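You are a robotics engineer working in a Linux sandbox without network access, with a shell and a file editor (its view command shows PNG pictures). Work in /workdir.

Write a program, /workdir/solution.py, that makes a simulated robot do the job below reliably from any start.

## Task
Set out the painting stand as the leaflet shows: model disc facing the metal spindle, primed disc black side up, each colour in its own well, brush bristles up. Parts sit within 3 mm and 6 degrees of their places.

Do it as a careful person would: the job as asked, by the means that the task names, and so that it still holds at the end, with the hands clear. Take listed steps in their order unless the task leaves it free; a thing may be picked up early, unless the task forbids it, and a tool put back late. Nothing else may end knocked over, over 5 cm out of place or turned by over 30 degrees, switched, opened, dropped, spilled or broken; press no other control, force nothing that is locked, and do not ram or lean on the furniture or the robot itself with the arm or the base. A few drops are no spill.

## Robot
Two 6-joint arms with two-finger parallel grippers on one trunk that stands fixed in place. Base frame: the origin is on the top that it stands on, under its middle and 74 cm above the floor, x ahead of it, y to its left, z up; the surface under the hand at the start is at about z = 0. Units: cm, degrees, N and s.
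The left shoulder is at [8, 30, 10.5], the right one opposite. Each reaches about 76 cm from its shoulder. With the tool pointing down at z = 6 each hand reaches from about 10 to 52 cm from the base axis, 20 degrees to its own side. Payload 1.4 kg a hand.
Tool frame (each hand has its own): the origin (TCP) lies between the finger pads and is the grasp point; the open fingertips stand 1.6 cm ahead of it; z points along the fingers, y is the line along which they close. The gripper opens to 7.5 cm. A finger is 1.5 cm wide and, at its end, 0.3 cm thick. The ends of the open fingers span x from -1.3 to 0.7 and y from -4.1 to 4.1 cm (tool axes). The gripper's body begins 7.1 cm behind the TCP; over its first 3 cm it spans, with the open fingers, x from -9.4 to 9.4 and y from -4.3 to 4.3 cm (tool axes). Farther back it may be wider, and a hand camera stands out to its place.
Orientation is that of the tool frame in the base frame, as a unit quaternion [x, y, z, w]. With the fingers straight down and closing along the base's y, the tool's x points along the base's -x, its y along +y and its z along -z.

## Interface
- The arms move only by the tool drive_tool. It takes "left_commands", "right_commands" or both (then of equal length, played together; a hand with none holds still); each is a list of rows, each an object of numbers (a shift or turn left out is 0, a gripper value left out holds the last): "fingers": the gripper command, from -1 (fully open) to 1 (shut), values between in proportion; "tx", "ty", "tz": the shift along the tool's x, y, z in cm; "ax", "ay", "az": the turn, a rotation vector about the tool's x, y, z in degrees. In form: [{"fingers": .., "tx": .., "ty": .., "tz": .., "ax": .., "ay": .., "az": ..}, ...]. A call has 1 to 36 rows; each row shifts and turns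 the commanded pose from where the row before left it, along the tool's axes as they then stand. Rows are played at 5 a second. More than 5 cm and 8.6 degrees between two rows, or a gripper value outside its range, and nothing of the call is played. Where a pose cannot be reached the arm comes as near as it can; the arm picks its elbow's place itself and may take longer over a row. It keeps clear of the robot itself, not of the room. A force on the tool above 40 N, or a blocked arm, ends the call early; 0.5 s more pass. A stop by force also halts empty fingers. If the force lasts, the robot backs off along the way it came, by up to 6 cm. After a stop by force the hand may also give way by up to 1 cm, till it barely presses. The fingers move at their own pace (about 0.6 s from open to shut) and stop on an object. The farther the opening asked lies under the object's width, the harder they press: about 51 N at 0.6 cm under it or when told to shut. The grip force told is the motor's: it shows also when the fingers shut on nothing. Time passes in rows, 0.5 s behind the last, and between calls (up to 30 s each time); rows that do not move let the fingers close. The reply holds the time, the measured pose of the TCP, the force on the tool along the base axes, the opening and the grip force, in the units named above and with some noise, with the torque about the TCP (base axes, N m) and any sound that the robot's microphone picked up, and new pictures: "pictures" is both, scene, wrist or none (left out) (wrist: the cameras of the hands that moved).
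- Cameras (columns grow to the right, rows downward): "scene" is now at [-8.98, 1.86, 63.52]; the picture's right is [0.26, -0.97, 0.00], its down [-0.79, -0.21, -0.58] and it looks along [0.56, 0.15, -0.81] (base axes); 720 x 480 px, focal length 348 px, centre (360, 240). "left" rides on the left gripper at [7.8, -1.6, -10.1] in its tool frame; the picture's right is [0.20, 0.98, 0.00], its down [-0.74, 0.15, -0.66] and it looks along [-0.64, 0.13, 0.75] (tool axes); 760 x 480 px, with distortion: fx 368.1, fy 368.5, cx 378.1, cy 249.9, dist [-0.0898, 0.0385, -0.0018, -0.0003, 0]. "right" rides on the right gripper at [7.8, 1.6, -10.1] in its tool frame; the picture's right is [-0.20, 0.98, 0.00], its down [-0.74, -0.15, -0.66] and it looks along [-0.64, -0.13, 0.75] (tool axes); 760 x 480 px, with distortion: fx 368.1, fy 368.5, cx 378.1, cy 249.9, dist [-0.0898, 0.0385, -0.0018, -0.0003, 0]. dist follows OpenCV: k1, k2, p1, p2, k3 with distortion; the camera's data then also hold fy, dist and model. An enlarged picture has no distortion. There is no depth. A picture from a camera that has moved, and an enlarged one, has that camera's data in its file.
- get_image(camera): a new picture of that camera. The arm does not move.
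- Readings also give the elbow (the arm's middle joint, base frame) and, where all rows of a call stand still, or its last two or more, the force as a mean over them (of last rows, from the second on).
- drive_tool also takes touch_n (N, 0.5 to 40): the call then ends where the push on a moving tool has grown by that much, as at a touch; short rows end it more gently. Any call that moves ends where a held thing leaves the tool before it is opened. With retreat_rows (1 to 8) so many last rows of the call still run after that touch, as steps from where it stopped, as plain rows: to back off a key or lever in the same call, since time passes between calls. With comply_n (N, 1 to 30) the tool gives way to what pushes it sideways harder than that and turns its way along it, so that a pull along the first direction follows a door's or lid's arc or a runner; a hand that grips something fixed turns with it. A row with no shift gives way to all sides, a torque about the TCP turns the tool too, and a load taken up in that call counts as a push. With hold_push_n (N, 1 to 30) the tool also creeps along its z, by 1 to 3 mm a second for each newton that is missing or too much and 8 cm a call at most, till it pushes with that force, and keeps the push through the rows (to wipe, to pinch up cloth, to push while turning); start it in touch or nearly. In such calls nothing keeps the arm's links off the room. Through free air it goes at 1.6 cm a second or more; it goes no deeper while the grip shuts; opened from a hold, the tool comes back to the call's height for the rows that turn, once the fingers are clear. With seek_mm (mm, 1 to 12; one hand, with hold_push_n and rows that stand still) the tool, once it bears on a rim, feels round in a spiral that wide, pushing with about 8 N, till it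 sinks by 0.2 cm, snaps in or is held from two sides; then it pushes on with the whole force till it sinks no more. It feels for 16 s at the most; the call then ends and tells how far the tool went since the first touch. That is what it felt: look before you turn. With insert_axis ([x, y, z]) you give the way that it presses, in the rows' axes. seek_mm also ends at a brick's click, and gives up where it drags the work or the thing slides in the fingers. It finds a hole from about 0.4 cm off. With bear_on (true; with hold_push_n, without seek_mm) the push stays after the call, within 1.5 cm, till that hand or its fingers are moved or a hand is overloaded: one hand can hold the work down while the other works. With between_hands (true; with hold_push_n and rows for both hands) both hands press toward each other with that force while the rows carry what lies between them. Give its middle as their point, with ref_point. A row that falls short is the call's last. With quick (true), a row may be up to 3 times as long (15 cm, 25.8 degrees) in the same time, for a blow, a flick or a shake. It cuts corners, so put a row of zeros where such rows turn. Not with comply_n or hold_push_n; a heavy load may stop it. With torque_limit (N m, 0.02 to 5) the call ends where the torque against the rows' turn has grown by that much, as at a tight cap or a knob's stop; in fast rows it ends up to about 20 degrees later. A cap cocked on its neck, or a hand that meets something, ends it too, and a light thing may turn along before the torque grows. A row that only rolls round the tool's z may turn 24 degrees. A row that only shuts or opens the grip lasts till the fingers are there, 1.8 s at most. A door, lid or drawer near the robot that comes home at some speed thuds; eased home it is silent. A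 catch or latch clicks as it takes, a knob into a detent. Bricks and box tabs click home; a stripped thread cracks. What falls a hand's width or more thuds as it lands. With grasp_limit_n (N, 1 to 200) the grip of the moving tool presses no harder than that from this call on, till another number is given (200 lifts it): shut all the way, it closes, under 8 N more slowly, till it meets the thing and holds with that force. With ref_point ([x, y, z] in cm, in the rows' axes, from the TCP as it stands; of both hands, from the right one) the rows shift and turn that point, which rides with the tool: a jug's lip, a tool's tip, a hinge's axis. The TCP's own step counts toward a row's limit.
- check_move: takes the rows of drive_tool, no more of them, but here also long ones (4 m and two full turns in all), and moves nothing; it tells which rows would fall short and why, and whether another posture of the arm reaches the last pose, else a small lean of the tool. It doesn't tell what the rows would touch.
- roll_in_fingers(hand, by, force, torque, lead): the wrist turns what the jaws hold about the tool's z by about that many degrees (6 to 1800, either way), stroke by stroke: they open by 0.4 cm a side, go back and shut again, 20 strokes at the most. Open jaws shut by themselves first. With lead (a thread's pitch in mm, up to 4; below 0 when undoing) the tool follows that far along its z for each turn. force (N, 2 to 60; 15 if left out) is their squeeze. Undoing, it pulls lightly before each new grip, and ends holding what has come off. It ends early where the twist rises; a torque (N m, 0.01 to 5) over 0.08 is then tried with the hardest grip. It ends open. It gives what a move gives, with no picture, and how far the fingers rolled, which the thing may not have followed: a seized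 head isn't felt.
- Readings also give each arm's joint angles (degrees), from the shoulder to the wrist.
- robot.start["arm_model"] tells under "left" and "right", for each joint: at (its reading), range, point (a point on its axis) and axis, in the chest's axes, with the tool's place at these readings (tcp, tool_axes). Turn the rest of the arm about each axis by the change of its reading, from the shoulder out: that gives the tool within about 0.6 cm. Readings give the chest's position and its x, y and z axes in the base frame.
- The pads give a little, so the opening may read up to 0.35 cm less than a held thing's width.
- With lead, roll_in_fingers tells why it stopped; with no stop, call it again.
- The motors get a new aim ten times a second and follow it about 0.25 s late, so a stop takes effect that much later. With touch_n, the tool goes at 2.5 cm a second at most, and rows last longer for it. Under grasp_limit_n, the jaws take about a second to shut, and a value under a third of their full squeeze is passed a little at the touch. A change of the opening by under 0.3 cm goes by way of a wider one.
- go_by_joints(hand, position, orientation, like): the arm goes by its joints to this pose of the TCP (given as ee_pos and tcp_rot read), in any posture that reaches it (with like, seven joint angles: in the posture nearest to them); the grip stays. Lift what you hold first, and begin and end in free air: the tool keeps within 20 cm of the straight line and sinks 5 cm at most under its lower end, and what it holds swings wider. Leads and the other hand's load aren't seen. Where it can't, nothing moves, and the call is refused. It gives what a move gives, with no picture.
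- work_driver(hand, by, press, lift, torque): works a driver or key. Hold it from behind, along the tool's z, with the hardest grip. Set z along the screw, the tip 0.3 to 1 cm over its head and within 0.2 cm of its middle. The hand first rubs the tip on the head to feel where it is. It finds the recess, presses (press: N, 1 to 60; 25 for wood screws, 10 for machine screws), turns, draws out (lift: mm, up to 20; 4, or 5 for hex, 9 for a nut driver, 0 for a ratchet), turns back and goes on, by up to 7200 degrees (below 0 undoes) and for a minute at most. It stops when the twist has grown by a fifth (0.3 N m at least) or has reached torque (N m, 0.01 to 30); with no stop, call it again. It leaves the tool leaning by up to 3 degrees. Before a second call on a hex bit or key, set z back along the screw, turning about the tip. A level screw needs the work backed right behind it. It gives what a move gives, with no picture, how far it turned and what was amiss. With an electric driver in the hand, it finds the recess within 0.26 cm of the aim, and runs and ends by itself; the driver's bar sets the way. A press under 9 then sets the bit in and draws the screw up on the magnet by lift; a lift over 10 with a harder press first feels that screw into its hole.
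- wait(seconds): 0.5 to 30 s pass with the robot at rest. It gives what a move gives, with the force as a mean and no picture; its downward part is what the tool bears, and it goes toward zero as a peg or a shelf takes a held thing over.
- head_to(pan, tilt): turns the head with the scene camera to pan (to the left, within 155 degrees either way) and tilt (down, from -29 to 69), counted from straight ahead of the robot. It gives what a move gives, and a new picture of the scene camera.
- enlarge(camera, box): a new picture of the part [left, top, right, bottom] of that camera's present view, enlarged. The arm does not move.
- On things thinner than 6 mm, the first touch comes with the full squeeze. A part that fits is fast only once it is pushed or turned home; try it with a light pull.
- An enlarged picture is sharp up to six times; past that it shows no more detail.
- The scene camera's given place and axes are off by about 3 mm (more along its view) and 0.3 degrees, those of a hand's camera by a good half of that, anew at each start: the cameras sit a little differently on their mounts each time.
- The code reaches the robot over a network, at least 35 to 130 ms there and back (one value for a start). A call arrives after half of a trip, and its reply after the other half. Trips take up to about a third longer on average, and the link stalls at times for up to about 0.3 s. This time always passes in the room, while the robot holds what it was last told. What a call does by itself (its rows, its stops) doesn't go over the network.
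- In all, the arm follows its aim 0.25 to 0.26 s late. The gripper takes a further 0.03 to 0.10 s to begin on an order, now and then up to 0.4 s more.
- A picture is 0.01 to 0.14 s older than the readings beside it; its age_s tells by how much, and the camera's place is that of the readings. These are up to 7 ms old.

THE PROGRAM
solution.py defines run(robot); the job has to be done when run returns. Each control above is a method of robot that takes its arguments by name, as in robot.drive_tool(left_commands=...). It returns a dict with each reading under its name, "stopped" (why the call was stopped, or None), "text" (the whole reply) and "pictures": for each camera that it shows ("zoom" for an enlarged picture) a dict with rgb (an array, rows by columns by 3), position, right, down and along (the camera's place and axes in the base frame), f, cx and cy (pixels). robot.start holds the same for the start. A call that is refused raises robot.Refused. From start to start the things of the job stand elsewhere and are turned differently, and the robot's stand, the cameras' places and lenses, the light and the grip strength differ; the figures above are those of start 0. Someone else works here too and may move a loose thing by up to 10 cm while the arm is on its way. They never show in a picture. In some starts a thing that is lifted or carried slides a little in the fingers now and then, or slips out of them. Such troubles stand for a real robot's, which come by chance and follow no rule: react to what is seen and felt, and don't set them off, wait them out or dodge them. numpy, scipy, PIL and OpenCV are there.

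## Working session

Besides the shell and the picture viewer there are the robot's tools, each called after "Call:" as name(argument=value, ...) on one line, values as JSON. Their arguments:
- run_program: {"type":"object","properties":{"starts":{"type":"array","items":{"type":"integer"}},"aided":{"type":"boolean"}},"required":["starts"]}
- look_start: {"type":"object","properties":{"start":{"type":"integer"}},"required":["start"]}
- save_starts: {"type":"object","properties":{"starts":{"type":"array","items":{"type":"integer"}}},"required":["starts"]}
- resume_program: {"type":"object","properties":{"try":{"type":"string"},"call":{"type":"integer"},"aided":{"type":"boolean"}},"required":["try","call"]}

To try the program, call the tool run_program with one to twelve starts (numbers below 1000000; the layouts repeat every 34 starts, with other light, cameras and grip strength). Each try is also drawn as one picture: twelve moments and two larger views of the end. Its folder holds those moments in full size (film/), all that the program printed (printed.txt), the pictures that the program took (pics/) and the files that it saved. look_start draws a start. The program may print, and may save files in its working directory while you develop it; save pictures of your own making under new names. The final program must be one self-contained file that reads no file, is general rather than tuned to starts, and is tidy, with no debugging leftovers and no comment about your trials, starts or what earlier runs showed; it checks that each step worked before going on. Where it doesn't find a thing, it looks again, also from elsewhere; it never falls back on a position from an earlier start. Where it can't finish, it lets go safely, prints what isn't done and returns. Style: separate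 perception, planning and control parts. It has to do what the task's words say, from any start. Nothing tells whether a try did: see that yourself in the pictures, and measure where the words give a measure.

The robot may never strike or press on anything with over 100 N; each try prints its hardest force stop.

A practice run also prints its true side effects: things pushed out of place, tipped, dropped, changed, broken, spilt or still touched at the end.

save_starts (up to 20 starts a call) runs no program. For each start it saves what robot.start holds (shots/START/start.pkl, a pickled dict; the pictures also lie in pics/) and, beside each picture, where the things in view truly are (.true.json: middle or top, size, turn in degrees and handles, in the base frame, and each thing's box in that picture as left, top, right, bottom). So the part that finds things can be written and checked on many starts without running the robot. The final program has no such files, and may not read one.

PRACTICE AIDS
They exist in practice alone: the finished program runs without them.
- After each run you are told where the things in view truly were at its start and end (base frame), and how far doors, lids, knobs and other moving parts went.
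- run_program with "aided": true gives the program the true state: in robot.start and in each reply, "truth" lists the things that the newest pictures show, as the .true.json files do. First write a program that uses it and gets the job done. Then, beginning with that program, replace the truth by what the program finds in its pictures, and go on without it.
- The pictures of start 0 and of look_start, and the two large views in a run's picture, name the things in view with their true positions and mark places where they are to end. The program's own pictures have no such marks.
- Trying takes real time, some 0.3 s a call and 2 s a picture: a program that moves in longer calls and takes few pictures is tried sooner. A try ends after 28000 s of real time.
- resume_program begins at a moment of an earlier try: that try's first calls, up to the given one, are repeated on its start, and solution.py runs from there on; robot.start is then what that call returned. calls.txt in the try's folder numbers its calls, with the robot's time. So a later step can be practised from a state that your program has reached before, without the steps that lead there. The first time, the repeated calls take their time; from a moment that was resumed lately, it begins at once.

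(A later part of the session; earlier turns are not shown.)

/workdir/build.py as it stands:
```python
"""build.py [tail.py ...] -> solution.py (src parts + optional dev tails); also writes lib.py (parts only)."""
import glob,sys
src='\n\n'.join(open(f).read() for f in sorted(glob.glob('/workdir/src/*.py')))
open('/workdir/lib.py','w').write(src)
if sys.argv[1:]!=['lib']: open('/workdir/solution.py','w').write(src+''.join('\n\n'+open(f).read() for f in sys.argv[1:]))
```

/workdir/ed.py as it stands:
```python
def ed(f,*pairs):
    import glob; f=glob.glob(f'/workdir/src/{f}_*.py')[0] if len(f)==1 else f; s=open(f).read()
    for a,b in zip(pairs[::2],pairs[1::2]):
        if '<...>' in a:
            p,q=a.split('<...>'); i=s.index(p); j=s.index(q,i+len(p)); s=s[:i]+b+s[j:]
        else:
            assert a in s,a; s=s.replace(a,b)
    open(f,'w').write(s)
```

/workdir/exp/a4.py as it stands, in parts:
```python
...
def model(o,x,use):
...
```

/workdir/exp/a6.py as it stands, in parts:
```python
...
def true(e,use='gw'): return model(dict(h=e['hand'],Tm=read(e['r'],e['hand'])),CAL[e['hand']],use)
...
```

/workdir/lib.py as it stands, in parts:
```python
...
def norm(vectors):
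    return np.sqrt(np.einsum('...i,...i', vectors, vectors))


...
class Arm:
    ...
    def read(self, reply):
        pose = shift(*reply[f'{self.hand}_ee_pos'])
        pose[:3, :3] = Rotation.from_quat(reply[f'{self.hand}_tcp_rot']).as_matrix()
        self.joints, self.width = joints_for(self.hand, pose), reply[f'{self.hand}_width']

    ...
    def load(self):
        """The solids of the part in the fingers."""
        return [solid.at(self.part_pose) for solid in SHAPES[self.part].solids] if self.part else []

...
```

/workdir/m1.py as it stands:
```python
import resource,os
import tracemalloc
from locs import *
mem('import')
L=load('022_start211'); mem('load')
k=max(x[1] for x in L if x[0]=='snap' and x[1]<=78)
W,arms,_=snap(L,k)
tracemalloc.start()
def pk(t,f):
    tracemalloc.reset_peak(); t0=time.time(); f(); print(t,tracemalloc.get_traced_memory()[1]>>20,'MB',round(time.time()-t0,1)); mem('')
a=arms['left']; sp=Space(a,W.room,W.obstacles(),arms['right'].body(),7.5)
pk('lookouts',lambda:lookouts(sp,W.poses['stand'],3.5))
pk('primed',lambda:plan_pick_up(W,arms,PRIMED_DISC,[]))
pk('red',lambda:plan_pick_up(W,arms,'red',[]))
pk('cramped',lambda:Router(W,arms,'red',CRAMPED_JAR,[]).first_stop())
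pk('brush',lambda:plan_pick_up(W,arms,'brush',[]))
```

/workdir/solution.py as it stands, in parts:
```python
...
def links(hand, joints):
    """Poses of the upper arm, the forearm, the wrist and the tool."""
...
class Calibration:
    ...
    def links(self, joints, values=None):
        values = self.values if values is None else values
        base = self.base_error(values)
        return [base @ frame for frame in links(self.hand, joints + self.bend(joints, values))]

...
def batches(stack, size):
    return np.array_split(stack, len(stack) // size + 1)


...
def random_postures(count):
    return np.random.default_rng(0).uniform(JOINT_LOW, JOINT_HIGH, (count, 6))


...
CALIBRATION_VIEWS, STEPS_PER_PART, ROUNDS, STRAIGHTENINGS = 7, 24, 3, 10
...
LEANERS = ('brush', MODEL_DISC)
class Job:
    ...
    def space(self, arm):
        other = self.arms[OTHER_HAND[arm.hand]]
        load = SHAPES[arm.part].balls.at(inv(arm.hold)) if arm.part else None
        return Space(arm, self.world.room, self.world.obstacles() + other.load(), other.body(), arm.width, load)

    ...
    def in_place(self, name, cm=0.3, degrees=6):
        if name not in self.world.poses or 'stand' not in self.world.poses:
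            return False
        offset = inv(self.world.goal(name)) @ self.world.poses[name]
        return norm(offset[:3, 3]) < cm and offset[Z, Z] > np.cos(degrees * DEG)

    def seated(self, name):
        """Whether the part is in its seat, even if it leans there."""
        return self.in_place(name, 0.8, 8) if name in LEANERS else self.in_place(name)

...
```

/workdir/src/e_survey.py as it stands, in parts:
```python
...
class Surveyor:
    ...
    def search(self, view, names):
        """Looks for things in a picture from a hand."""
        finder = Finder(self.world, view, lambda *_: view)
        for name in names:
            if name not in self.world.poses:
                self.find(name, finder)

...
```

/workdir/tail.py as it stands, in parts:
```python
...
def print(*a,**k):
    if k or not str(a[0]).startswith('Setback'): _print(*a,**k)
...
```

```bash
cd /workdir && python3 ev.py 024; grep "real" runs/024_start212/log.txt; tail -n 2 runs/024_start212/log.txt | cut -c1-200; tail -n 2 runs/024_start212/calls.txt; grep "real" runs/024_start213/log.txt
```

```text
204 mod pri HAND whi [130 white is not where it was] whi blu gre vio red yel bru +1 STR-mod STR-mod 
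    FINAL mod 0.28/89 pri 0.11/0 whi 0.14/0 blu 0.10/0 gre 0.10/0 vio 0.14/0 red 0.10/0 yel 0.10/0 bru 0.11/0 spin 0.0 
    END real 1080 cpu 97 rss (419, 454)
206 mod pri HAND whi blu gre vio red yel bru STR-mod 
    FINAL mod 0.14/90 pri 0.13/0 whi 0.07/0 blu 0.10/0 gre 0.13/0 vio 0.06/0 red 0.13/0 yel 0.12/0 bru 0.10/0 spin 0.0 
    END real 986 cpu 91 rss (397, 443)
208 mod pri HAND whi blu gre vio red yel bru STR-bru STR-bru [346 brush is not where it was] STR-bru STR-mod 
    FINAL mod 0.18/89 pri 0.06/0 whi 0.15/0 blu 0.14/0 gre 0.05/0 vio 0.14/0 red 0.07/0 yel 0.14/0 bru 0.11/0 spin -1.0 
    END real 1129 cpu 91 rss (371, 402)
211 mod pri HAND +7 whi blu gre vio red yel bru STR-bru STR-mod 
    FINAL mod 0.10/90 pri 0.11/0 whi 0.10/0 blu 0.10/0 gre 0.10/0 vio 0.10/0 red 0.03/0 yel 0.03/0 bru 0.05/0 spin 0.0 
    END real 1073 cpu 90 rss (378, 443)
212 mod pri HAND whi blu gre vio red yel
213 mod pri HAND whi blu gre vio red yel bru +1 STR-bru STR-bru STR-bru STR-mod 
    FINAL mod 0.23/90 pri 0.13/0 whi 0.05/0 blu 0.07/0 gre 0.11/0 vio 0.06/0 red 0.10/0 yel 0.10/0 bru 0.06/0 spin 1.0 
    END real 1127 cpu 96 rss (415, 438)
214 mod pri HAND +1 whi blu gre vio red yel bru 
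    FINAL mod 0.14/90 pri 0.10/0 whi 0.12/0 blu 0.16/0 gre 0.03/0 vio 0.12/0 red 0.03/0 yel 0.16/0 bru 0.05/0 spin 0.0 
    END real 968 cpu 90 rss (305, 416)
215 mod pri HAND whi blu [150 blue is not where it was] blu gre vio red yel bru STR-bru 
    FINAL mod 0.06/90 pri 0.08/0 whi 0.03/0 blu 0.12/0 gre 0.11/0 vio 0.12/0 red 0.11/0 yel 0.12/0 bru 0.14/0 spin -1.0 
    END real 1002 cpu 90 rss (389, 389)
216 <24 stand [27.6, 7.3, 4.9] -83.0 0> mod +1 pri <117 twin disc holder [26.7, 38.0, 1.6] -98.0 0> whi blu gre vio red yel bru 
    FINAL mod 0.28/88 pri 0.14/0 whi 0.07/0 blu 0.10/0 gre 0.12/0 vio 0.12/0 red 0.16/0 yel 0.07/0 bru 0.07/0 spin 0.0 
    END real 962 cpu 89 rss (396, 453)
220 mod +2 pri HAND +1 whi blu gre vio red yel CRAM-5 bru STR-mod 
    FINAL mod 0.20/90 pri 0.11/0 whi 0.08/0 blu 0.23/0 gre 0.10/0 vio 0.13/0 red 0.11/0 yel 0.17/0 bru 0.07/0 spin 0.0 
    END real 1110 cpu 112 rss (427, 482)
 58  143  pick_up model disc ======== real 271 rss (184, 298)
 87  181  pick_up primed disc ======== real 343 rss (237, 298)
130  254  pick_up white ======== real 477 rss (288, 330)
156  294  pick_up blue ======== real 533 rss (288, 354)
185  337  pick_up green ======== real 590 rss (372, 375)
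214  377  pick_up violet ======== real 639 rss (372, 405)
240  414  pick_up red ======== real 684 rss (372, 405)
266  451  pick_up yellow ======== real 735 rss (414, 417)
278  472     loc305 jar hand q 0.82 sh 0.86 obj 0.33 0.0 cam 0.05 0.0
278  472    measure_hold -> slid [0.06 -0. -0.02 -0.08 0.11 -0.] drift [0.02 -0.02 0.09] TRUE-est [0.14 -0.09 -0.11] tilt 0/0
278 472.8 s enlarge
279 476.0 s drive_tool
 54  130  pick_up model disc ======== real 243 rss (184, 294)
 81  166  pick_up primed disc ======== real 323 rss (232, 294)
122  240  pick_up white ======== real 457 rss (240, 309)
147  279  pick_up blue ======== real 514 rss (240, 309)
175  321  pick_up green ======== real 577 rss (320, 320)
203  363  pick_up violet ======== real 628 rss (322, 322)
233  403  pick_up red ======== real 677 rss (363, 363)
263  441  pick_up yellow ======== real 730 rss (405, 405)
291  489  pick_up brush ======== real 912 rss (402, 438)
393  637 END real 1127 cpu 96 rss (415, 438)
```

```bash
cd /workdir; cat src/d_fitting.py; sed -n '/^class Finder/,/def find/p' src/e_survey.py | head -50; grep -n "lru_cache\|@cache" src/*.py
```

```text
# ======================================================================================
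# Perception: fitting a shape to a picture
# ======================================================================================

# Quality is the share of the visible edges that the picture bears out; shown is the visible share.
Sighting = namedtuple('Sighting', 'pose cov camera camera_cov quality shown')
EDGE_DIRECTIONS = 8


def camera_pose(picture):
    left, _, right = np.linalg.svd(np.c_[picture['right'], picture['down'], picture['along']])
    pose = shift(*picture['position'])
    pose[:3, :3] = left @ right
    return pose


def sample(image, pixels):
    grid = np.atleast_2d(pixels[..., 0]).astype(np.float32), np.atleast_2d(pixels[..., 1]).astype(np.float32)
    values = cv2.remap(image, *grid, cv2.INTER_LINEAR, borderMode=cv2.BORDER_REPLICATE)
    return values.reshape(pixels.shape[:-1] + image.shape[2:])


class View:
    """A picture, the pose of its camera with that pose's covariance, and the arms in its way."""

    def __init__(self, picture, pose, cov, cover):
        self.rgb, self.pose, self.cov, self.cover = picture['rgb'], pose, cov, list(cover)
        self.size = np.array(self.rgb.shape[1::-1])
        self.focal = np.array([picture['f'], picture.get('fy', picture['f'])])
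        self.centre = np.array([picture['cx'], picture['cy']]) - 0.5
        self.distortion = picture.get('dist')
        self.edge_levels, self.colours, self.hsv = {}, None, None

    def from_pose(self, pose, cov):
        """The same picture with another estimate of its camera."""
        view = copy(self)
        view.pose, view.cov, view.cover = pose, cov, [body.at(pose @ inv(self.pose)) for body in self.cover]
        return view

    def pixels(self, points):
        """Pixels of points that are given in the camera's axes."""
        flat = points[..., :2] / np.maximum(points[..., 2:], 0.5)
        if self.distortion is not None:
            k1, k2, p1, p2 = self.distortion[:4]
            square = (flat ** 2).sum(-1, keepdims=True)
            flat = flat * (1 + square * (k1 + square * k2) + 2 * flat @ [[p2], [p1]]) + square * [p2, p1]
        return flat * self.focal + self.centre

    def project(self, points):
        return self.pixels(carry(inv(self.pose), points))

    def behind(self, points, z):
        """Where the sight lines through the points reach a height."""
        eye = self.pose[:3, 3]
        return eye + (points - eye) * (z - eye[Z]) / np.minimum(points[..., Z:] - eye[Z], -0.01)

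    def facing(self, poses):
        """The cosine between a pose's z and the way to the eye."""
        return unit((inv(poses) @ self.pose)[..., :3, 3])[..., Z]

    def sees(self, points, solids=()):
        local = carry(inv(self.pose), points)
        pixels = self.pixels(local)
        shows = (local[:, 2] > 2) & (pixels > 3).all(1) & (pixels < self.size - 4).all(1)
        for bodies, margin in ((self.cover, 0.15), (solids, -0.06)):
            for body in bodies:
                shows[shows] = ~body.hides(self.pose[:3, 3], points[shows], margin)
        return shows

    def visible_edges(self, shape, relative, solids):
        """The edges that show of a shape with this pose in the camera's axes, and their share."""
        points, ways = shape.edges(inv(relative)[:3, 3])
        shows = self.sees(carry(self.pose @ relative, points), solids)
        return points[shows], ways[shows], shows.mean()

    def outline(self, relative, points, ways):
        """Pixels of edge points, and the edges' directions in the picture."""
        pixels = self.pixels(carry(relative, points))
        return pixels, unit(self.pixels(carry(relative, points + 0.01 * ways)) - pixels)

    def balance_on(self, points):
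        """Takes the colour that shows at these points of the table as a light grey."""
        grey = np.median(sample(self.rgb, self.project(points)) if len(points) else self.rgb.reshape(-1, 3), 0)
        self.colours = cv2.GaussianBlur((self.rgb * 0.7 / grey).astype(np.float32), (0, 0), 0.8)
        self.hsv = cv2.cvtColor(self.colours, cv2.COLOR_RGB2HSV)

    @cached_property
    def lab(self):
        lab = cv2.cvtColor(self.rgb.astype(np.float32) / 255, cv2.COLOR_RGB2Lab)
        return cv2.GaussianBlur(lab, (0, 0), 0.8) * np.float32([1, 1.3, 1.3])

    @cached_property
    def faintest_edge(self):
        return max(0.7, 1.6 * np.median(norm(self.lab[::4, 1::4] - self.lab[::4, ::4])))

    @cached_property
    def edge_maps(self):
        """For each direction, how surely an edge runs that way through each pixel."""
        dx, dy = (cv2.Sobel(self.lab, -1, *order, scale=1 / 8) for order in ((1, 0), (0, 1)))
        xx, xy, yy = (np.einsum('ijk,ijk->ij', a, b) for a, b in ((dx, dx), (dx, dy), (dy, dy)))
        angles = np.arange(EDGE_DIRECTIONS, dtype=np.float32)[:, None, None] * np.pi / EDGE_DIRECTIONS
        c, s = np.cos(angles), np.sin(angles)
        across = np.sqrt(np.abs(xx * s * s - 2 * c * s * xy + yy * c * c))
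        strength = across - 1.5 * np.roll(across, EDGE_DIRECTIONS // 2, 0)
        return np.clip(strength / self.faintest_edge / 2 - 0.4, 0, 1)

    def edge_score(self, pixels, ways, level):
        """How well outlines agree with the picture's edges, within about 2 ** level pixels."""
        cell = 2 ** level
        if level not in self.edge_levels:
            maps = np.dstack([cv2.resize(one, tuple(self.size // cell), interpolation=cv2.INTER_AREA)
                              for one in self.edge_maps])
            maps = np.minimum(cv2.GaussianBlur(maps, (0, 0), 1.0) * cell * 1.3, 1)
            self.edge_levels[level] = np.pad(maps - 0.6 * maps.mean(2, keepdims=True), ((1, 1), (1, 1), (0, 0)))
        maps = self.edge_levels[level]
        cells = np.clip((pixels + 0.5) * (self.size // cell) / self.size + 1, 0, self.size // cell + 1).astype(int)
        turns = np.rint(np.arctan2(ways[..., 1], ways[..., 0]) / np.pi * EDGE_DIRECTIONS).astype(int)
        return maps[cells[..., 1], cells[..., 0], turns % EDGE_DIRECTIONS].mean(-1)

    def nearest_edges(self, pixels, ways, reach):
        """How far across each outline point the picture has an edge, and whether it has one."""
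        steps = np.arange(-reach - 1, reach + 1.01, 0.5)
        across = pixels[:, None] + steps[:, None] * (ways[:, None, ::-1] * [1, -1])
        profiles = np.mean([sample(self.lab, across + k * ways[:, None]) for k in (-2, -1, 0, 1, 2)], 0)
        slopes = norm(profiles[:, 2:] - profiles[:, :-2]) / self.faintest_edge
        before, here, after = slopes[:, :-2], slopes[:, 1:-1], slopes[:, 2:]
        peaks = (here > before) & (here >= after) & (here > 1)
        best = np.arange(len(pixels)), (peaks * np.minimum(here, 5) * np.exp(-(steps[2:-2] / reach) ** 2)).argmax(1)
        bend = np.minimum(before[best] - 2 * here[best] + after[best], -1e-6)
        return steps[2:-2][best[1]] + np.clip((before[best] - after[best]) / bend, -1, 1) / 4, peaks[best]


def search(view, shape, seeds, cov, solids):
    """Samples ever closer round the seeds. Gives the best few, each with its pose in the camera's axes."""
    rng = np.random.default_rng(0)
    trials = [(0.0, seed, inv(view.pose) @ seed) for seed in seeds] * int(np.ceil(3 / len(seeds)))
    for scale in 0.55 ** np.arange(8):
        results, scatter = [], 0
        for _, seed, relative in trials:
            points, ways, shown = view.visible_edges(shape, relative, solids)
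            if len(points) < 12:
                continue
            thinned = slice(None, None, len(points) // 120 + 1)
            steps = scale * rng.multivariate_normal(np.zeros(6), cov + spread_at(view.cov, relative), 300)
            steps[0] = 0
            steps[:, 5] *= shape.balls is None
            poses = relative @ twist(steps)
            pixels, ways = view.outline(poses, points[thinned], ways[thinned])
            scatter = scatter or np.median(norm(pixels - pixels[0]))
            scores = view.edge_score(pixels, ways, int(np.clip(np.log2(scatter / 2.5), 0, 4)))
            results.append((scores.max() * min(1, 2 * shown), seed, poses[scores.argmax()]))
        trials = sorted(results, key=lambda result: -result[0])[:max(3, len(results) * 6 // 10)]
        if scatter < 3:
            break
    return [trial[1:] for trial in trials[:4]]


def refine(view, shape, seed, cov, relative, solids):
    """Draws the outline onto the picture's edges by moving both the thing and the camera."""
    prior = block_diag(cov, view.cov) + 1e-10 * np.eye(12)
    state, nudges = np.zeros(12), np.vstack([np.zeros(12), 1e-5 * np.eye(12)])
    for reach in (6, 4, 3, 3):
        points, ways, shown = view.visible_edges(shape, relative, solids)
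        if len(points) < 12:
            return Sighting(seed, cov, view.pose, view.cov, 0.0, shown)
        pixels, ways = view.outline(relative, points, ways)
        offsets, found = view.nearest_edges(pixels, ways, reach)
        error = np.hypot(0.35, 0.02 * view.focal[0] / carry(relative, points)[:, 2])
        misses = offsets
        for _ in range(4):
            states = state + nudges
            poses = inv(view.pose @ twist(states[:, 6:])) @ seed @ twist(states[:, :6])
            moved = ((view.pixels(carry(poses, points)) - pixels) * ways[:, ::-1] * [1, -1]).sum(-1)
            slopes = (moved[1:] - moved[0]) / 1e-5
            weights = found / (error ** 2 + (misses * 2 / reach) ** 2) * min(1, 25 / len(points))
            posterior = np.linalg.inv((slopes * weights) @ slopes.T + np.linalg.inv(prior))
            step = posterior @ (slopes @ (weights * (offsets - moved[0])) - np.linalg.solve(prior, state))
            state, misses = state + step, offsets - moved[0] - step @ slopes
        pose, camera = seed @ twist(state[:6]), view.pose @ twist(state[6:])
        relative = inv(camera) @ pose
    strain = max(0.0, state @ np.linalg.solve(prior, state) - 12) / 100
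    quality = np.mean(found / (1 + (misses / error / 2) ** 4)) - strain
    return Sighting(pose, posterior[:6, :6], camera, posterior[6:, 6:], quality, shown)


def locate(view, shape, seeds, cov, solids=()):
    """The best fit of a shape that lies near one of the seed poses."""
    sightings = [refine(view, shape, seed, cov, relative, solids)
                 for seed, relative in search(view, shape, seeds, cov, solids)]
    return max(sightings, key=lambda sighting: sighting.quality * min(1, 2 * sighting.shown),
               default=Sighting(seeds[0], cov, view.pose, view.cov, 0.0, 0.0))
class Finder:
    """Finds things in an overview, and checks them in the views that close_up gives of a thing at some poses."""

    def __init__(self, world, overview, close_up):
        self.world, self.overview, self.close_up = world, overview, close_up
        overview.balance_on(TABLE_MIDDLE[overview.sees(TABLE_MIDDLE, world.obstacles())])
        self.blue_strips = blue_strips(overview)

    def find(self, name):
src/d_fitting.py:87:    @cached_property
src/d_fitting.py:92:    @cached_property
src/d_fitting.py:96:    @cached_property
src/f_planning.py:275:    @cached_property
src/f_planning.py:279:    @cached_property
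src/f_planning.py:301:    @cached_property
src/f_planning.py:312:    @cached_property
```

```bash
cd /workdir && grep -v " loc[0-9]" runs/024_start216/log.txt | awk '$1>=106 && $1<=122' | cut -c1-190; echo; grep -v " loc[0-9]" runs/024_start216/log.txt | grep "model disc" | tail -5 | cut -c1-150;  echo; grep -v " loc[0-9]" runs/024_start204/log.txt | grep "model disc" | tail -9 | cut -c1-150; grep -n "MODEL_DISC" src/c_things.py
```

```text
107  213   find -> model disc [33.95 16.95 6.92] [-0.99 -0.12 0.02] off [-0.04 0.01 -0.11]
107  213  survey -> missing []
108  213  survey -> missing []
108  213  pick_up primed disc ======== real 395 rss (269, 384)
108  213   first_stop -> 7.3 right [23.02 38.77 7.07]
108  213   grip right 57
111  225     follow -> right 3 [74 37 86 -23 -8 0] lag [-0.05 -0. 0.31] 3.21
113  226    glide -> [22.42 32.77 11.28] err [-0.21 0.03 0.02] 0.4 3.21
114  227    glide -> [22.73 35.27 10.61] err [0.17 -0.08 0.1] 0.1 3.21
115  228    glide -> [22.73 35.27 10.61] err [-0.04 0. 0.19] 0.3 3.21
116  228    glide -> [22.73 35.27 10.61] err [-0.04 0.03 0.06] 0.3 3.21
117  230    truth primed disc [23.5, 38.4, 7.0] -98.0 87
117  230    truth twin disc holder [26.7, 38.0, 1.6] -98.0 0
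117  230   grip -> width 0.04
118  231   glide -> [22.61 35.31 13.79] err [-0.01 -0.03 -0.27] 0.3 0.04 TRUE-est [0.51 0.11 -0.32] tilt 87/87
119  231   measure_hold 0.04
120  231   measure_hold -> slid [0.04 -0.01 -0. 0.47 0. 0.22] drift [0.09 -0.05 -0.06] TRUE-est [0.37 0.19 -0.29] tilt 87/87
120  231  carry_on
120  231   put_down 3.2 right [23.79 15.08 8.75]
121  237     follow -> right 2 [44 26 130 -65 -51 85] lag [-0.01 0.12 0.05] 0.04
122  237    measure_hold 0.04

  9    8   find -> model disc [29.92 37.79 7.08] [-0.99 0.14 0.05]
 80  175  pick_up model disc ======== real 321 rss (261, 384)
104  208     truth model disc [34.1, 16.5, 6.9] -83.0 89
107  213   find -> model disc [33.95 16.95 6.92] [-0.99 -0.12 0.02] off [-0.04 0.01 -0.11]
325  528  find -> model disc [34.03 16.96 6.92] [-0.99 -0.12 0.04] off [-0.04 0.01 -0.19]

 55  128  pick_up model disc ======== real 239 rss (224, 342)
 77  157     truth model disc [39.2, 24.4, 6.9] -90.0 92
 81  164   find -> model disc [39.12 24.46 6.89] [-1. 0. -0.04] off [-0.31 0.01 0.28]
333  542  find -> model disc [39.07 24.45 6.9] [-1. -0. -0.05] off [-0.3 0.01 0.32]
334  542 straighten model disc ========
346  563   truth model disc [39.7, 24.2, 6.9] -90.0 87
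350  570  find -> model disc [39.68 24.14 6.9] [-1. -0. 0.06] off [0.01 0. -0.28]
351  570 straighten model disc ========
365  595  find -> model disc [39.47 24.27 6.9] [-1. -0. 0.02] off [-0.12 0.01 -0.07]
143:MODEL_DISC, PRIMED_DISC = 'model disc', 'primed disc'
144:PARTS = {MODEL_DISC: (DISC, shift(*SLOT, 6.9) @ turn(X, 90 * DEG)),
```

```bash
cd /workdir && cat > a39.py <<'E'
import glob,re,numpy as np
R=[]
for f in sorted(glob.glob('runs/0*/log.txt')):
    if f[5:8]<'013': continue
    s=open(f).read()
    if 'FINAL' not in s: continue
    t=re.findall(r'truth model disc \[(.*?)\] (\S+) (\d+)',s); o=re.findall(r'find -> model disc .*off \[(.*?)\]',s); F=re.search(r'FINAL mod (\S+)/(\d+)',s)
    if not(t and o and F) or float(F[1])>1: continue
    R.append([*map(float,o[-1].split()),float(F[1]),float(F[2])])
R=np.array(R); n=np.linalg.norm(R[:,:3],axis=1)
print(len(R),'head off mean',R[:,:3].mean(0).round(2),'sd',R[:,:3].std(0).round(2)); print('true',np.sort(R[:,3]))
for a,b in((0,.08),(.08,.14),(.14,.18),(.18,.23),(.23,1)): m=(n>=a)&(n<b); print(a,b,m.sum(),np.sort(R[m,3]))
E
python3 a39.py; python3 - <<'E'
import json
print([ (t['name'],{k:v for k,v in t.items() if k not in('name','box')}) for t in json.load(open('/workdir/shots/0/pics/000_scene.true.json'))['things']][:2]); print(json.load(open('/workdir/shots/0/pics/000_scene.true.json')).keys())
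E
sed -n '/^def blue_strips/,/^class Surveyor/p' src/e_survey.py
```

```text
40 head off mean [0.05 0.01 0.01] sd [0.11 0.01 0.07]
true [0.   0.05 0.06 0.06 0.08 0.09 0.1  0.1  0.1  0.1  0.1  0.11 0.13 0.14
 0.14 0.14 0.15 0.15 0.15 0.16 0.16 0.18 0.18 0.18 0.18 0.18 0.18 0.2
 0.21 0.21 0.22 0.23 0.23 0.23 0.23 0.24 0.25 0.26 0.28 0.28]
0 0.08 10 [0.   0.06 0.06 0.1  0.1  0.11 0.14 0.18 0.2  0.21]
0.08 0.14 11 [0.05 0.09 0.1  0.1  0.1  0.15 0.15 0.15 0.18 0.23 0.28]
0.14 0.18 11 [0.08 0.13 0.14 0.14 0.16 0.18 0.18 0.18 0.21 0.23 0.23]
0.18 0.23 8 [0.16 0.18 0.22 0.23 0.24 0.25 0.26 0.28]
0.23 1 0 []
[('painting stand', {'centre': [32.0, 15.7, 4.9], 'size': [32.0, 19.6, 9.7], 'yaw': -90.0, 'tilt': 0, 'foot_top_z': [0.0, 9.7]}), ('model flower disc', {'centre': [34.9, 41.9, 7.0], 'size': [12.0, 12.0, 0.1], 'yaw': -85.0, 'tilt': 87, 'foot_top_z': [1.0, 13.0]})]
dict_keys(['time_s', 'things'])
def blue_strips(view):
    """How far the pixels of a picture stand out as blue strips, rather than as spots or areas."""
    r, g, b = np.moveaxis(view.colours, -1, 0)
    blue = np.maximum(np.minimum(b - r, 2.5 * (b - g)), 0) / np.maximum(b, 0.3)
    spot = cv2.getStructuringElement(cv2.MORPH_ELLIPSE, (int(view.focal[0] / view.pose[Z, 3]) * 2 + 1,) * 2)
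    around = cv2.dilate(cv2.morphologyEx(blue, cv2.MORPH_OPEN, spot), None)
    return cv2.dilate(np.clip((blue - around - 0.08) / 0.15, 0, 1), None, iterations=len(spot) // 8)


def believable(sighting, name):
    return sighting.quality > (0.68 if name in PARTS else 0.55) and sighting.shown > LEAST_SHOWN


class Finder:
    """Finds things in an overview, and checks them in the views that close_up gives of a thing at some poses."""

    def __init__(self, world, overview, close_up):
        self.world, self.overview, self.close_up = world, overview, close_up
        overview.balance_on(TABLE_MIDDLE[overview.sees(TABLE_MIDDLE, world.obstacles())])
        self.blue_strips = blue_strips(overview)

    def find(self, name):
        """A sighting of the thing, or None."""
        shape, solids = SHAPES[name], self.world.solids([name])
        for seeds, cov in self.expectations(name):
            view = self.close_up(name, seeds)
            sighting = locate(view, shape, seeds, cov, solids)
            if self.convinces(sighting, name) and (shape is DISC or self.has_its_colours(name, view, sighting.pose)):
                return sighting
        for seeds, cov in self.guesses(name) if name in PARTS else self.rough_guesses(name):
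            view = self.close_up(name, seeds if name in PARTS else seeds[:1])
            loose = len(seeds) > 1 and name in PARTS
            sighting = locate(view, shape, seeds, cov, self.cover(name) if loose else solids)
            if loose:
                if min(sighting.quality, sighting.shown) < 0.45:
                    continue
                settle = {DISC: self.loose_disc, BRUSH: self.loose_brush}.get(shape, self.loose_jar)
                sighting = settle(name, view, sighting)
            if self.convinces(sighting, name) and self.has_its_colours(name, view, sighting.pose):
                return sighting
        return None

    def cover(self, name):
        """What may hide a loose part. A thin one would be lost in what it lies on, until its depth is known."""
        return self.world.solids([name] if name in WELLS else [name, *FLOORS])

    def convinces(self, sighting, name):
        """Where a hand has looked in vain, only a clear sighting counts, and in the end none does."""
        doubts = sum(apart(pose, sighting.pose)[0] < 1.5 for pose in self.world.refuted)
        return believable(sighting, name) and (doubts == 0 or doubts < 4 and sighting.quality > 0.8)

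    def expectations(self, name):
        """Where a part was left, as sets of poses with their covariance."""
        if name in PARTS and name in self.world.missed:
            before = self.world.missed[name]
            if 'stand' in self.world.poses and apart(before, self.world.goal(name))[0] < 1:
                yield [self.world.goal(name)], PLAY[name]
            yield [before], spread(0.3, 3) if name in WELLS else spread((0.3, 0.3, 0.06), (3, 3, 0))

    def guesses(self, name):
        """Where else a part may be: in a seat, or loose wherever the overview shows the like of it."""
        view = self.overview
        if name in WELLS:
            for spot in self.peaks(name, 3.6, 1.3, 8):
                middle = view.behind(spot, self.world.floor_at(spot, True) + 2.8) - 0.55 * UP
                yield shift(*middle) @ attitudes((0, 2), (18, 5), (90, 10)), spread(0.5, (9, 9, 0))
        elif name == 'brush':
            yield from self.seats(name)
            for pose in self.matches(name, attitudes((90, 40))[:20] @ inv(HANDLE), self.handle_score):
                pose[:3, 3] = view.behind(pose[:3, 3], self.world.floor_at(pose[:3, 3]) + 1)
                yield [pose, pose @ HANDLE @ END_OVER_END @ inv(HANDLE)], spread((0.4, 0.5, 1.2), (0.5, 3, 0))
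        else:
            yield from self.seats(name)
            for pose in self.matches(name, attitudes((0, 1), (16, 6), (32, 10)), self.rim_score):
                lifts = np.array([view.behind(pose[:3, 3], z) for z in (0.5, 3, 6, 9)]) - pose[:3, 3]
                yield shift(*lifts.T) @ pose, spread((0.7, 0.7, 1), (7, 7, 0))

    def seats(self, name):
        """The seats that a disc or the brush has: where it is kept, and in the stand."""
        poses = self.world.poses
        for error in (0.08, 0.6) if name == 'brush' and 'board' in poses else ():
            yield [poses['board'] @ shift(*BLOCK, 1.1 + BRUSH_HALF)], PLAY[name] + spread((error, error, 0.08), 0)
        for y in HOLDER_SLOTS if name != 'brush' and 'holder' in poses else ():
            foot, upright = poses['holder'] @ shift(0, y, 1), shift(z=DISC_RADIUS) @ turn(X, 90 * DEG)
            if (inv(foot) @ self.overview.pose)[Y, 3] > 0:
                foot = foot @ turn(Z, np.pi)
            yield [foot @ upright], spread_at(spread(0.15, (3, 0, 1)), upright)
        if 'stand' in poses:
            yield [self.world.goal(name)], PLAY[name]

    def rough_guesses(self, name):
        """Where the overview shows one of the large things."""
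        if name == 'leaflet':
            spots = self.peaks(name, TOP_VIEW_PANEL[Z, 3], 3, 5)
            ways = turn(Z, np.arange(-126, -50, 12) * DEG) @ shift(*-TOP_VIEW_PANEL[:2, 3])
        else:
            spots = self.peaks(name, 0.5, 0.7 * SHAPES[name].solids[0].half[X], 3)
            ways = attitudes((0, 30))
        sightings = [locate(self.overview, SHAPES[name], shift(*spot[:2]) @ ways, ON_TABLE * 2,
                            self.world.solids([name])) for spot in spots]
        quarters = attitudes((0, 1 if name == 'leaflet' else 4))
        for sighting in sorted(sightings, key=lambda found: -found.quality * min(1, 2 * found.shown))[:2]:
            yield sighting.pose @ quarters, spread((0.5, 0.5, 0.05), (0.1, 0.1, 2))

    def peaks(self, name, z, radius, count):
        """The free places at a height where the overview shows most of a thing's colour."""
        view, grid = self.overview, TABLE_GRID + z * UP
        hsv = sample(view.hsv, view.project(grid))
        mask = white_spots(hsv) if name == 'white' else tinted(hsv, name) * 1.0
        points, beneath = grid[mask > 0], FLOORS if name in PARTS else ()
        unexplained = view.sees(view.behind(points, 0.1), self.world.solids([name, *beneath]))
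        mask[mask > 0] *= view.sees(points, self.world.solids([name])) * np.maximum(unexplained, 0.3 * (name in PARTS))
        return self.summits(name, cv2.GaussianBlur(mask, (0, 0), radius / CELL, borderType=cv2.BORDER_CONSTANT),
                            grid, 3 * radius, count)

    def matches(self, name, ways, score):
        """The poses, each turned in one of these ways, that score best on the overview."""
        view, grid = self.overview, TABLE_GRID + 2 * UP
        middles = shift(*np.moveaxis(grid, -1, 0))
        scores = np.array([score(middles @ way) for way in ways])
        others = self.world.solids([name, *FLOORS])
        free = view.sees(view.behind(grid, -1).reshape(-1, 3), others).reshape(grid.shape[:2])
        for spot in self.summits(name, scores.max(0) * np.maximum(free, 0.6), grid, 4, 4):
            cell = np.nonzero(norm(grid - spot) == 0)
            yield shift(*spot) @ ways[scores[:, cell[0], cell[1]].argmax()]

    def rim_score(self, poses):
        view = self.overview
        score = view.edge_score(*view.outline(inv(view.pose) @ poses, *ring(DISC_RADIUS, 0, 1)), 1)
        return score * (np.abs(view.facing(poses)) > EDGE_ON)

    def handle_score(self, poses):
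        """How much of the handle of a brush at these poses shows as a blue strip."""
        pixels = self.overview.project(carry(poses @ HANDLE, np.linspace(-6 * UP, 6 * UP, 13)))
        return np.mean([sample(self.blue_strips, spots) for spots in np.moveaxis(pixels, -2, 0)], 0)

    def summits(self, name, scores, grid, spacing, count):
        """The best places on a map of scores. Those far from the robot count less."""
        scores = scores * np.clip(1.8 - norm(grid - (25, 0, 0)) / 70, 0.3, 1)
        if name in PARTS and 'board' in self.world.poses:
            sides = [self.world.poses[floor][Y, 3] for floor in FLOORS if floor in self.world.poses]
            scores *= (grid[..., Y] > min(sides) - STRAY) & (grid[..., Y] < max(sides) + STRAY)
        spots = []
        while len(spots) < count and scores.max() > 0.06:
            spots.append(grid[np.unravel_index(scores.argmax(), scores.shape)])
            scores[norm(grid - spots[-1]) < spacing] = 0
        return spots

    # One picture tells little of a loose part's depth and of which way round it is. These settle both.

    def loose_jar(self, name, view, sighting):
        """The jar stands or lies flat on what is under it, if that fits."""
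        both = [locate(view, SHAPES[name], [sighting.pose @ way], spread(0.2, (3, 3, 0)), self.cover(name))
                for way in (SAME, END_OVER_END)]
        free = max(both, key=lambda found: found.quality + 0.08 * found.pose[Z, Z])
        middle, axis = free.pose[:3, 3], free.pose[:3, Z]
        on_end = abs(axis[Z]) > 0.7
        middle = view.behind(middle, self.world.floor_at(middle, True) + (JAR_HALF if on_end else JAR_RADIUS))
        cov = spread((0.4, 0.4, 0.1), 0.1) if on_end else spread((0.4, 0.1, 0.4), (0.1, 4, 0.1))
        seed = along(middle, axis * (UP if on_end else 1 - UP)) @ QUARTER_SPIN
        resting = locate(view, SHAPES[name], [seed], cov, self.cover(name))
        return resting if resting.quality > free.quality - 0.06 and resting.shown > 0.8 * free.shown else free

    def loose_disc(self, name, view, sighting):
        """Of two tilts that look alike, the disc has that at which it lies lower. Its painted side is dark."""
        sight = along(sighting.pose[:3, 3], (view.pose - sighting.pose)[:3, 3])
        facing, hsv = view.facing(sighting.pose), self.face(name, self.overview, self.overview.hsv, sighting.pose)
        painted = np.sum((hsv[:, 2] < 0.42) & (hsv[:, 1] < 0.25)) > 0.25 * len(hsv)
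        pose = sighting.pose @ (SAME if painted == (facing > 0) else END_OVER_END)
        mirrored, poses = sight @ turn(Z, np.pi) @ inv(sight) @ pose, []
        for pose in (pose, locate(view, DISC, [mirrored], spread(0.3, (3, 3, 0)), self.cover(name)).pose):
            if abs(pose[Z, Z]) > np.cos(3.5 * DEG):
                pose = along(pose[:3, 3], pose[:3, Z] * UP)
            lifts = view.behind(pose[:3, 3], np.arange(0.07, 12, 0.02)[:, None]) - pose[:3, 3]
            poses += list(shift(*lifts[norm(lifts) < norm(lifts).min() + 2.5].T) @ pose)
        return sighting._replace(pose=self.lowest(name, np.array(poses)), cov=spread(0.2, (1.5, 1.5, 0)),
                                 quality=sighting.quality * (abs(facing) > EDGE_ON))

    def loose_brush(self, name, view, sighting):
        """On the line of the outline, the handle is where the picture is blue, and it lies as low as it can."""
        slid = sighting.pose @ shift(z=np.arange(-6, 6, 0.1))
        blue = self.handle_score(slid)
        handle = slid[int(np.median(np.flatnonzero(blue > blue.max() - 0.03)))] @ HANDLE
        ends, heights, fits = carry(handle, 6 * np.array([-UP, UP])), np.arange(0.45, 7, 0.05)[:, None], []
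        for rise, way in product(np.linspace(-2.1, 2.1, 15), (SAME, END_OVER_END)):
            lines = zip(view.behind(ends[0], heights - rise), view.behind(ends[1], heights + rise))
            poses = np.array([along((a + b) / 2, b - a) for a, b in lines]) @ QUARTER_SPIN @ way @ inv(HANDLE)
            fits.append(locate(view, BRUSH, [self.lowest(name, poses)], LYING_BRUSH, self.cover(name)))
        best = max(fits, key=lambda found: found.quality * found.shown - 0.1 * found.pose[Z, 3])
        return best._replace(cov=spread((0.15, 0.4, 0.5), (5, 2, 0)), quality=best.quality + 0.15 * blue.max())

    def lowest(self, name, poses):
        """Of these poses of a thin part, the lowest that is not sunk into anything."""
        centres = carry(poses, SHAPES[name].balls.centres)
        gaps = np.min([centres[..., Z]] + [solid.distance(centres) for solid in self.world.solids([name])], (0, 2))
        sunk = np.maximum(SHAPES[name].solids[0].half.min() - gaps, 0) + (gaps < 0)
        return poses[np.argmin(poses[:, Z, 3] + 4 * sunk)]

    def face(self, name, view, image, pose):
        """The colours in one of a view's images of what shows of a jar's nearer end or a disc's side."""
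        end = 1.8 if view.facing(pose) > -0.15 else -2.0
        rings = [(1.2, end)] if name in WELLS else [(radius, 0) for radius in (2, 3, 4, 5)]
        points = carry(pose, np.vstack([ring(radius, z, 0.3)[0] for radius, z in rings]))
        return sample(image, view.project(points))[view.sees(points, self.world.solids([name]))]

    def has_its_colours(self, name, view, pose):
        if name in WELLS:
            hsv = self.face(name, self.overview, self.overview.hsv, pose)
            return np.sum(hsv[:, 1] < 0.2 if name == 'white' else tinted(hsv, name)) > max(4, 0.4 * len(hsv))
        if SHAPES[name] is DISC and view.facing(pose) > 0.1:
            lab = self.face(name, view, view.lab, pose)
            return len(lab) > 20 and (np.mean(norm(lab - np.median(lab, 0)) > 20) > 0.08) == (name == MODEL_DISC)
        return name != 'brush' or pose[Z, Z] > 0.9 or self.handle_score(pose) > 0.25


class Surveyor:
```

```bash
cd /workdir && export OMP_NUM_THREADS=1 && python3 - <<'E'
from ed import ed
ed('d','''    def pixels(self, points):''','''    def colours_only(self):
        """A copy that is light to keep."""
        view = copy(self)
        view.hsv = view.lab = view.edge_maps = view.edge_levels = None
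        return view

    def pixels(self, points):''')
ed('e','finder.overview, sighting.cov','finder.overview.colours_only(), sighting.cov')
ed('f','''    def body(self, joints):
        frames''','''    def tools(self, joints):
        """The tool's poses for a tall stack of postures."""
        return np.vstack([self.model.links(batch)[3] for batch in batches(joints, 5000)])

    def body(self, joints):
        frames''',
'cameras = space.model.links(joints)[3] @ space.model.mount','cameras = space.tools(joints) @ space.model.mount',
'tools = space.model.links(random_postures(150000))[3]','tools = space.tools(random_postures(150000))',
'            tools = space.model.links(joints)[3]\n','            tools = space.tools(joints)\n')
ed('h','''        """Checks every part afresh, and straightens those that lean."""''','''        """Checks every part afresh and straightens those that lean, at first to well within the tolerance."""''',
'''                leaning = [name for name in LEANERS if self.seated(name) and not self.in_place(name, 0.22)]''',
'''                near_enough = 0.25 - 0.09 * turns_left / STRAIGHTENINGS
                leaning = [name for name in LEANERS if self.seated(name) and not self.in_place(name, near_enough)]''')
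E
python3 build.py tail.py && python3 -c "import ast;ast.parse(open('solution.py').read());print('ok')" && awk 'length>120' src/*.py; python3 m1.py | grep MB; python3 t3.py 35 | cut -c1-200
```

```text
ok
lookouts 50 MB 0.5
primed 57 MB 2.7
red 20 MB 0.3
cramped 39 MB 0.6
brush 27 MB 4.8
35 [] 14 13 [] sta 0.98 0.2 0 | boa 0.89 0.3 1 | lea 0.73 0.3 0 | hol 0.94 0.1 0 | mod 1.0 0.94 0.3 0 | pri 1.0 0.3 0 | whi 0.92 0.3 1 | blu 0.9 0.3 0 | gre 0.88 0.3 0 | vio 0.87 0.2 0 | red 0.91 0.2 
```

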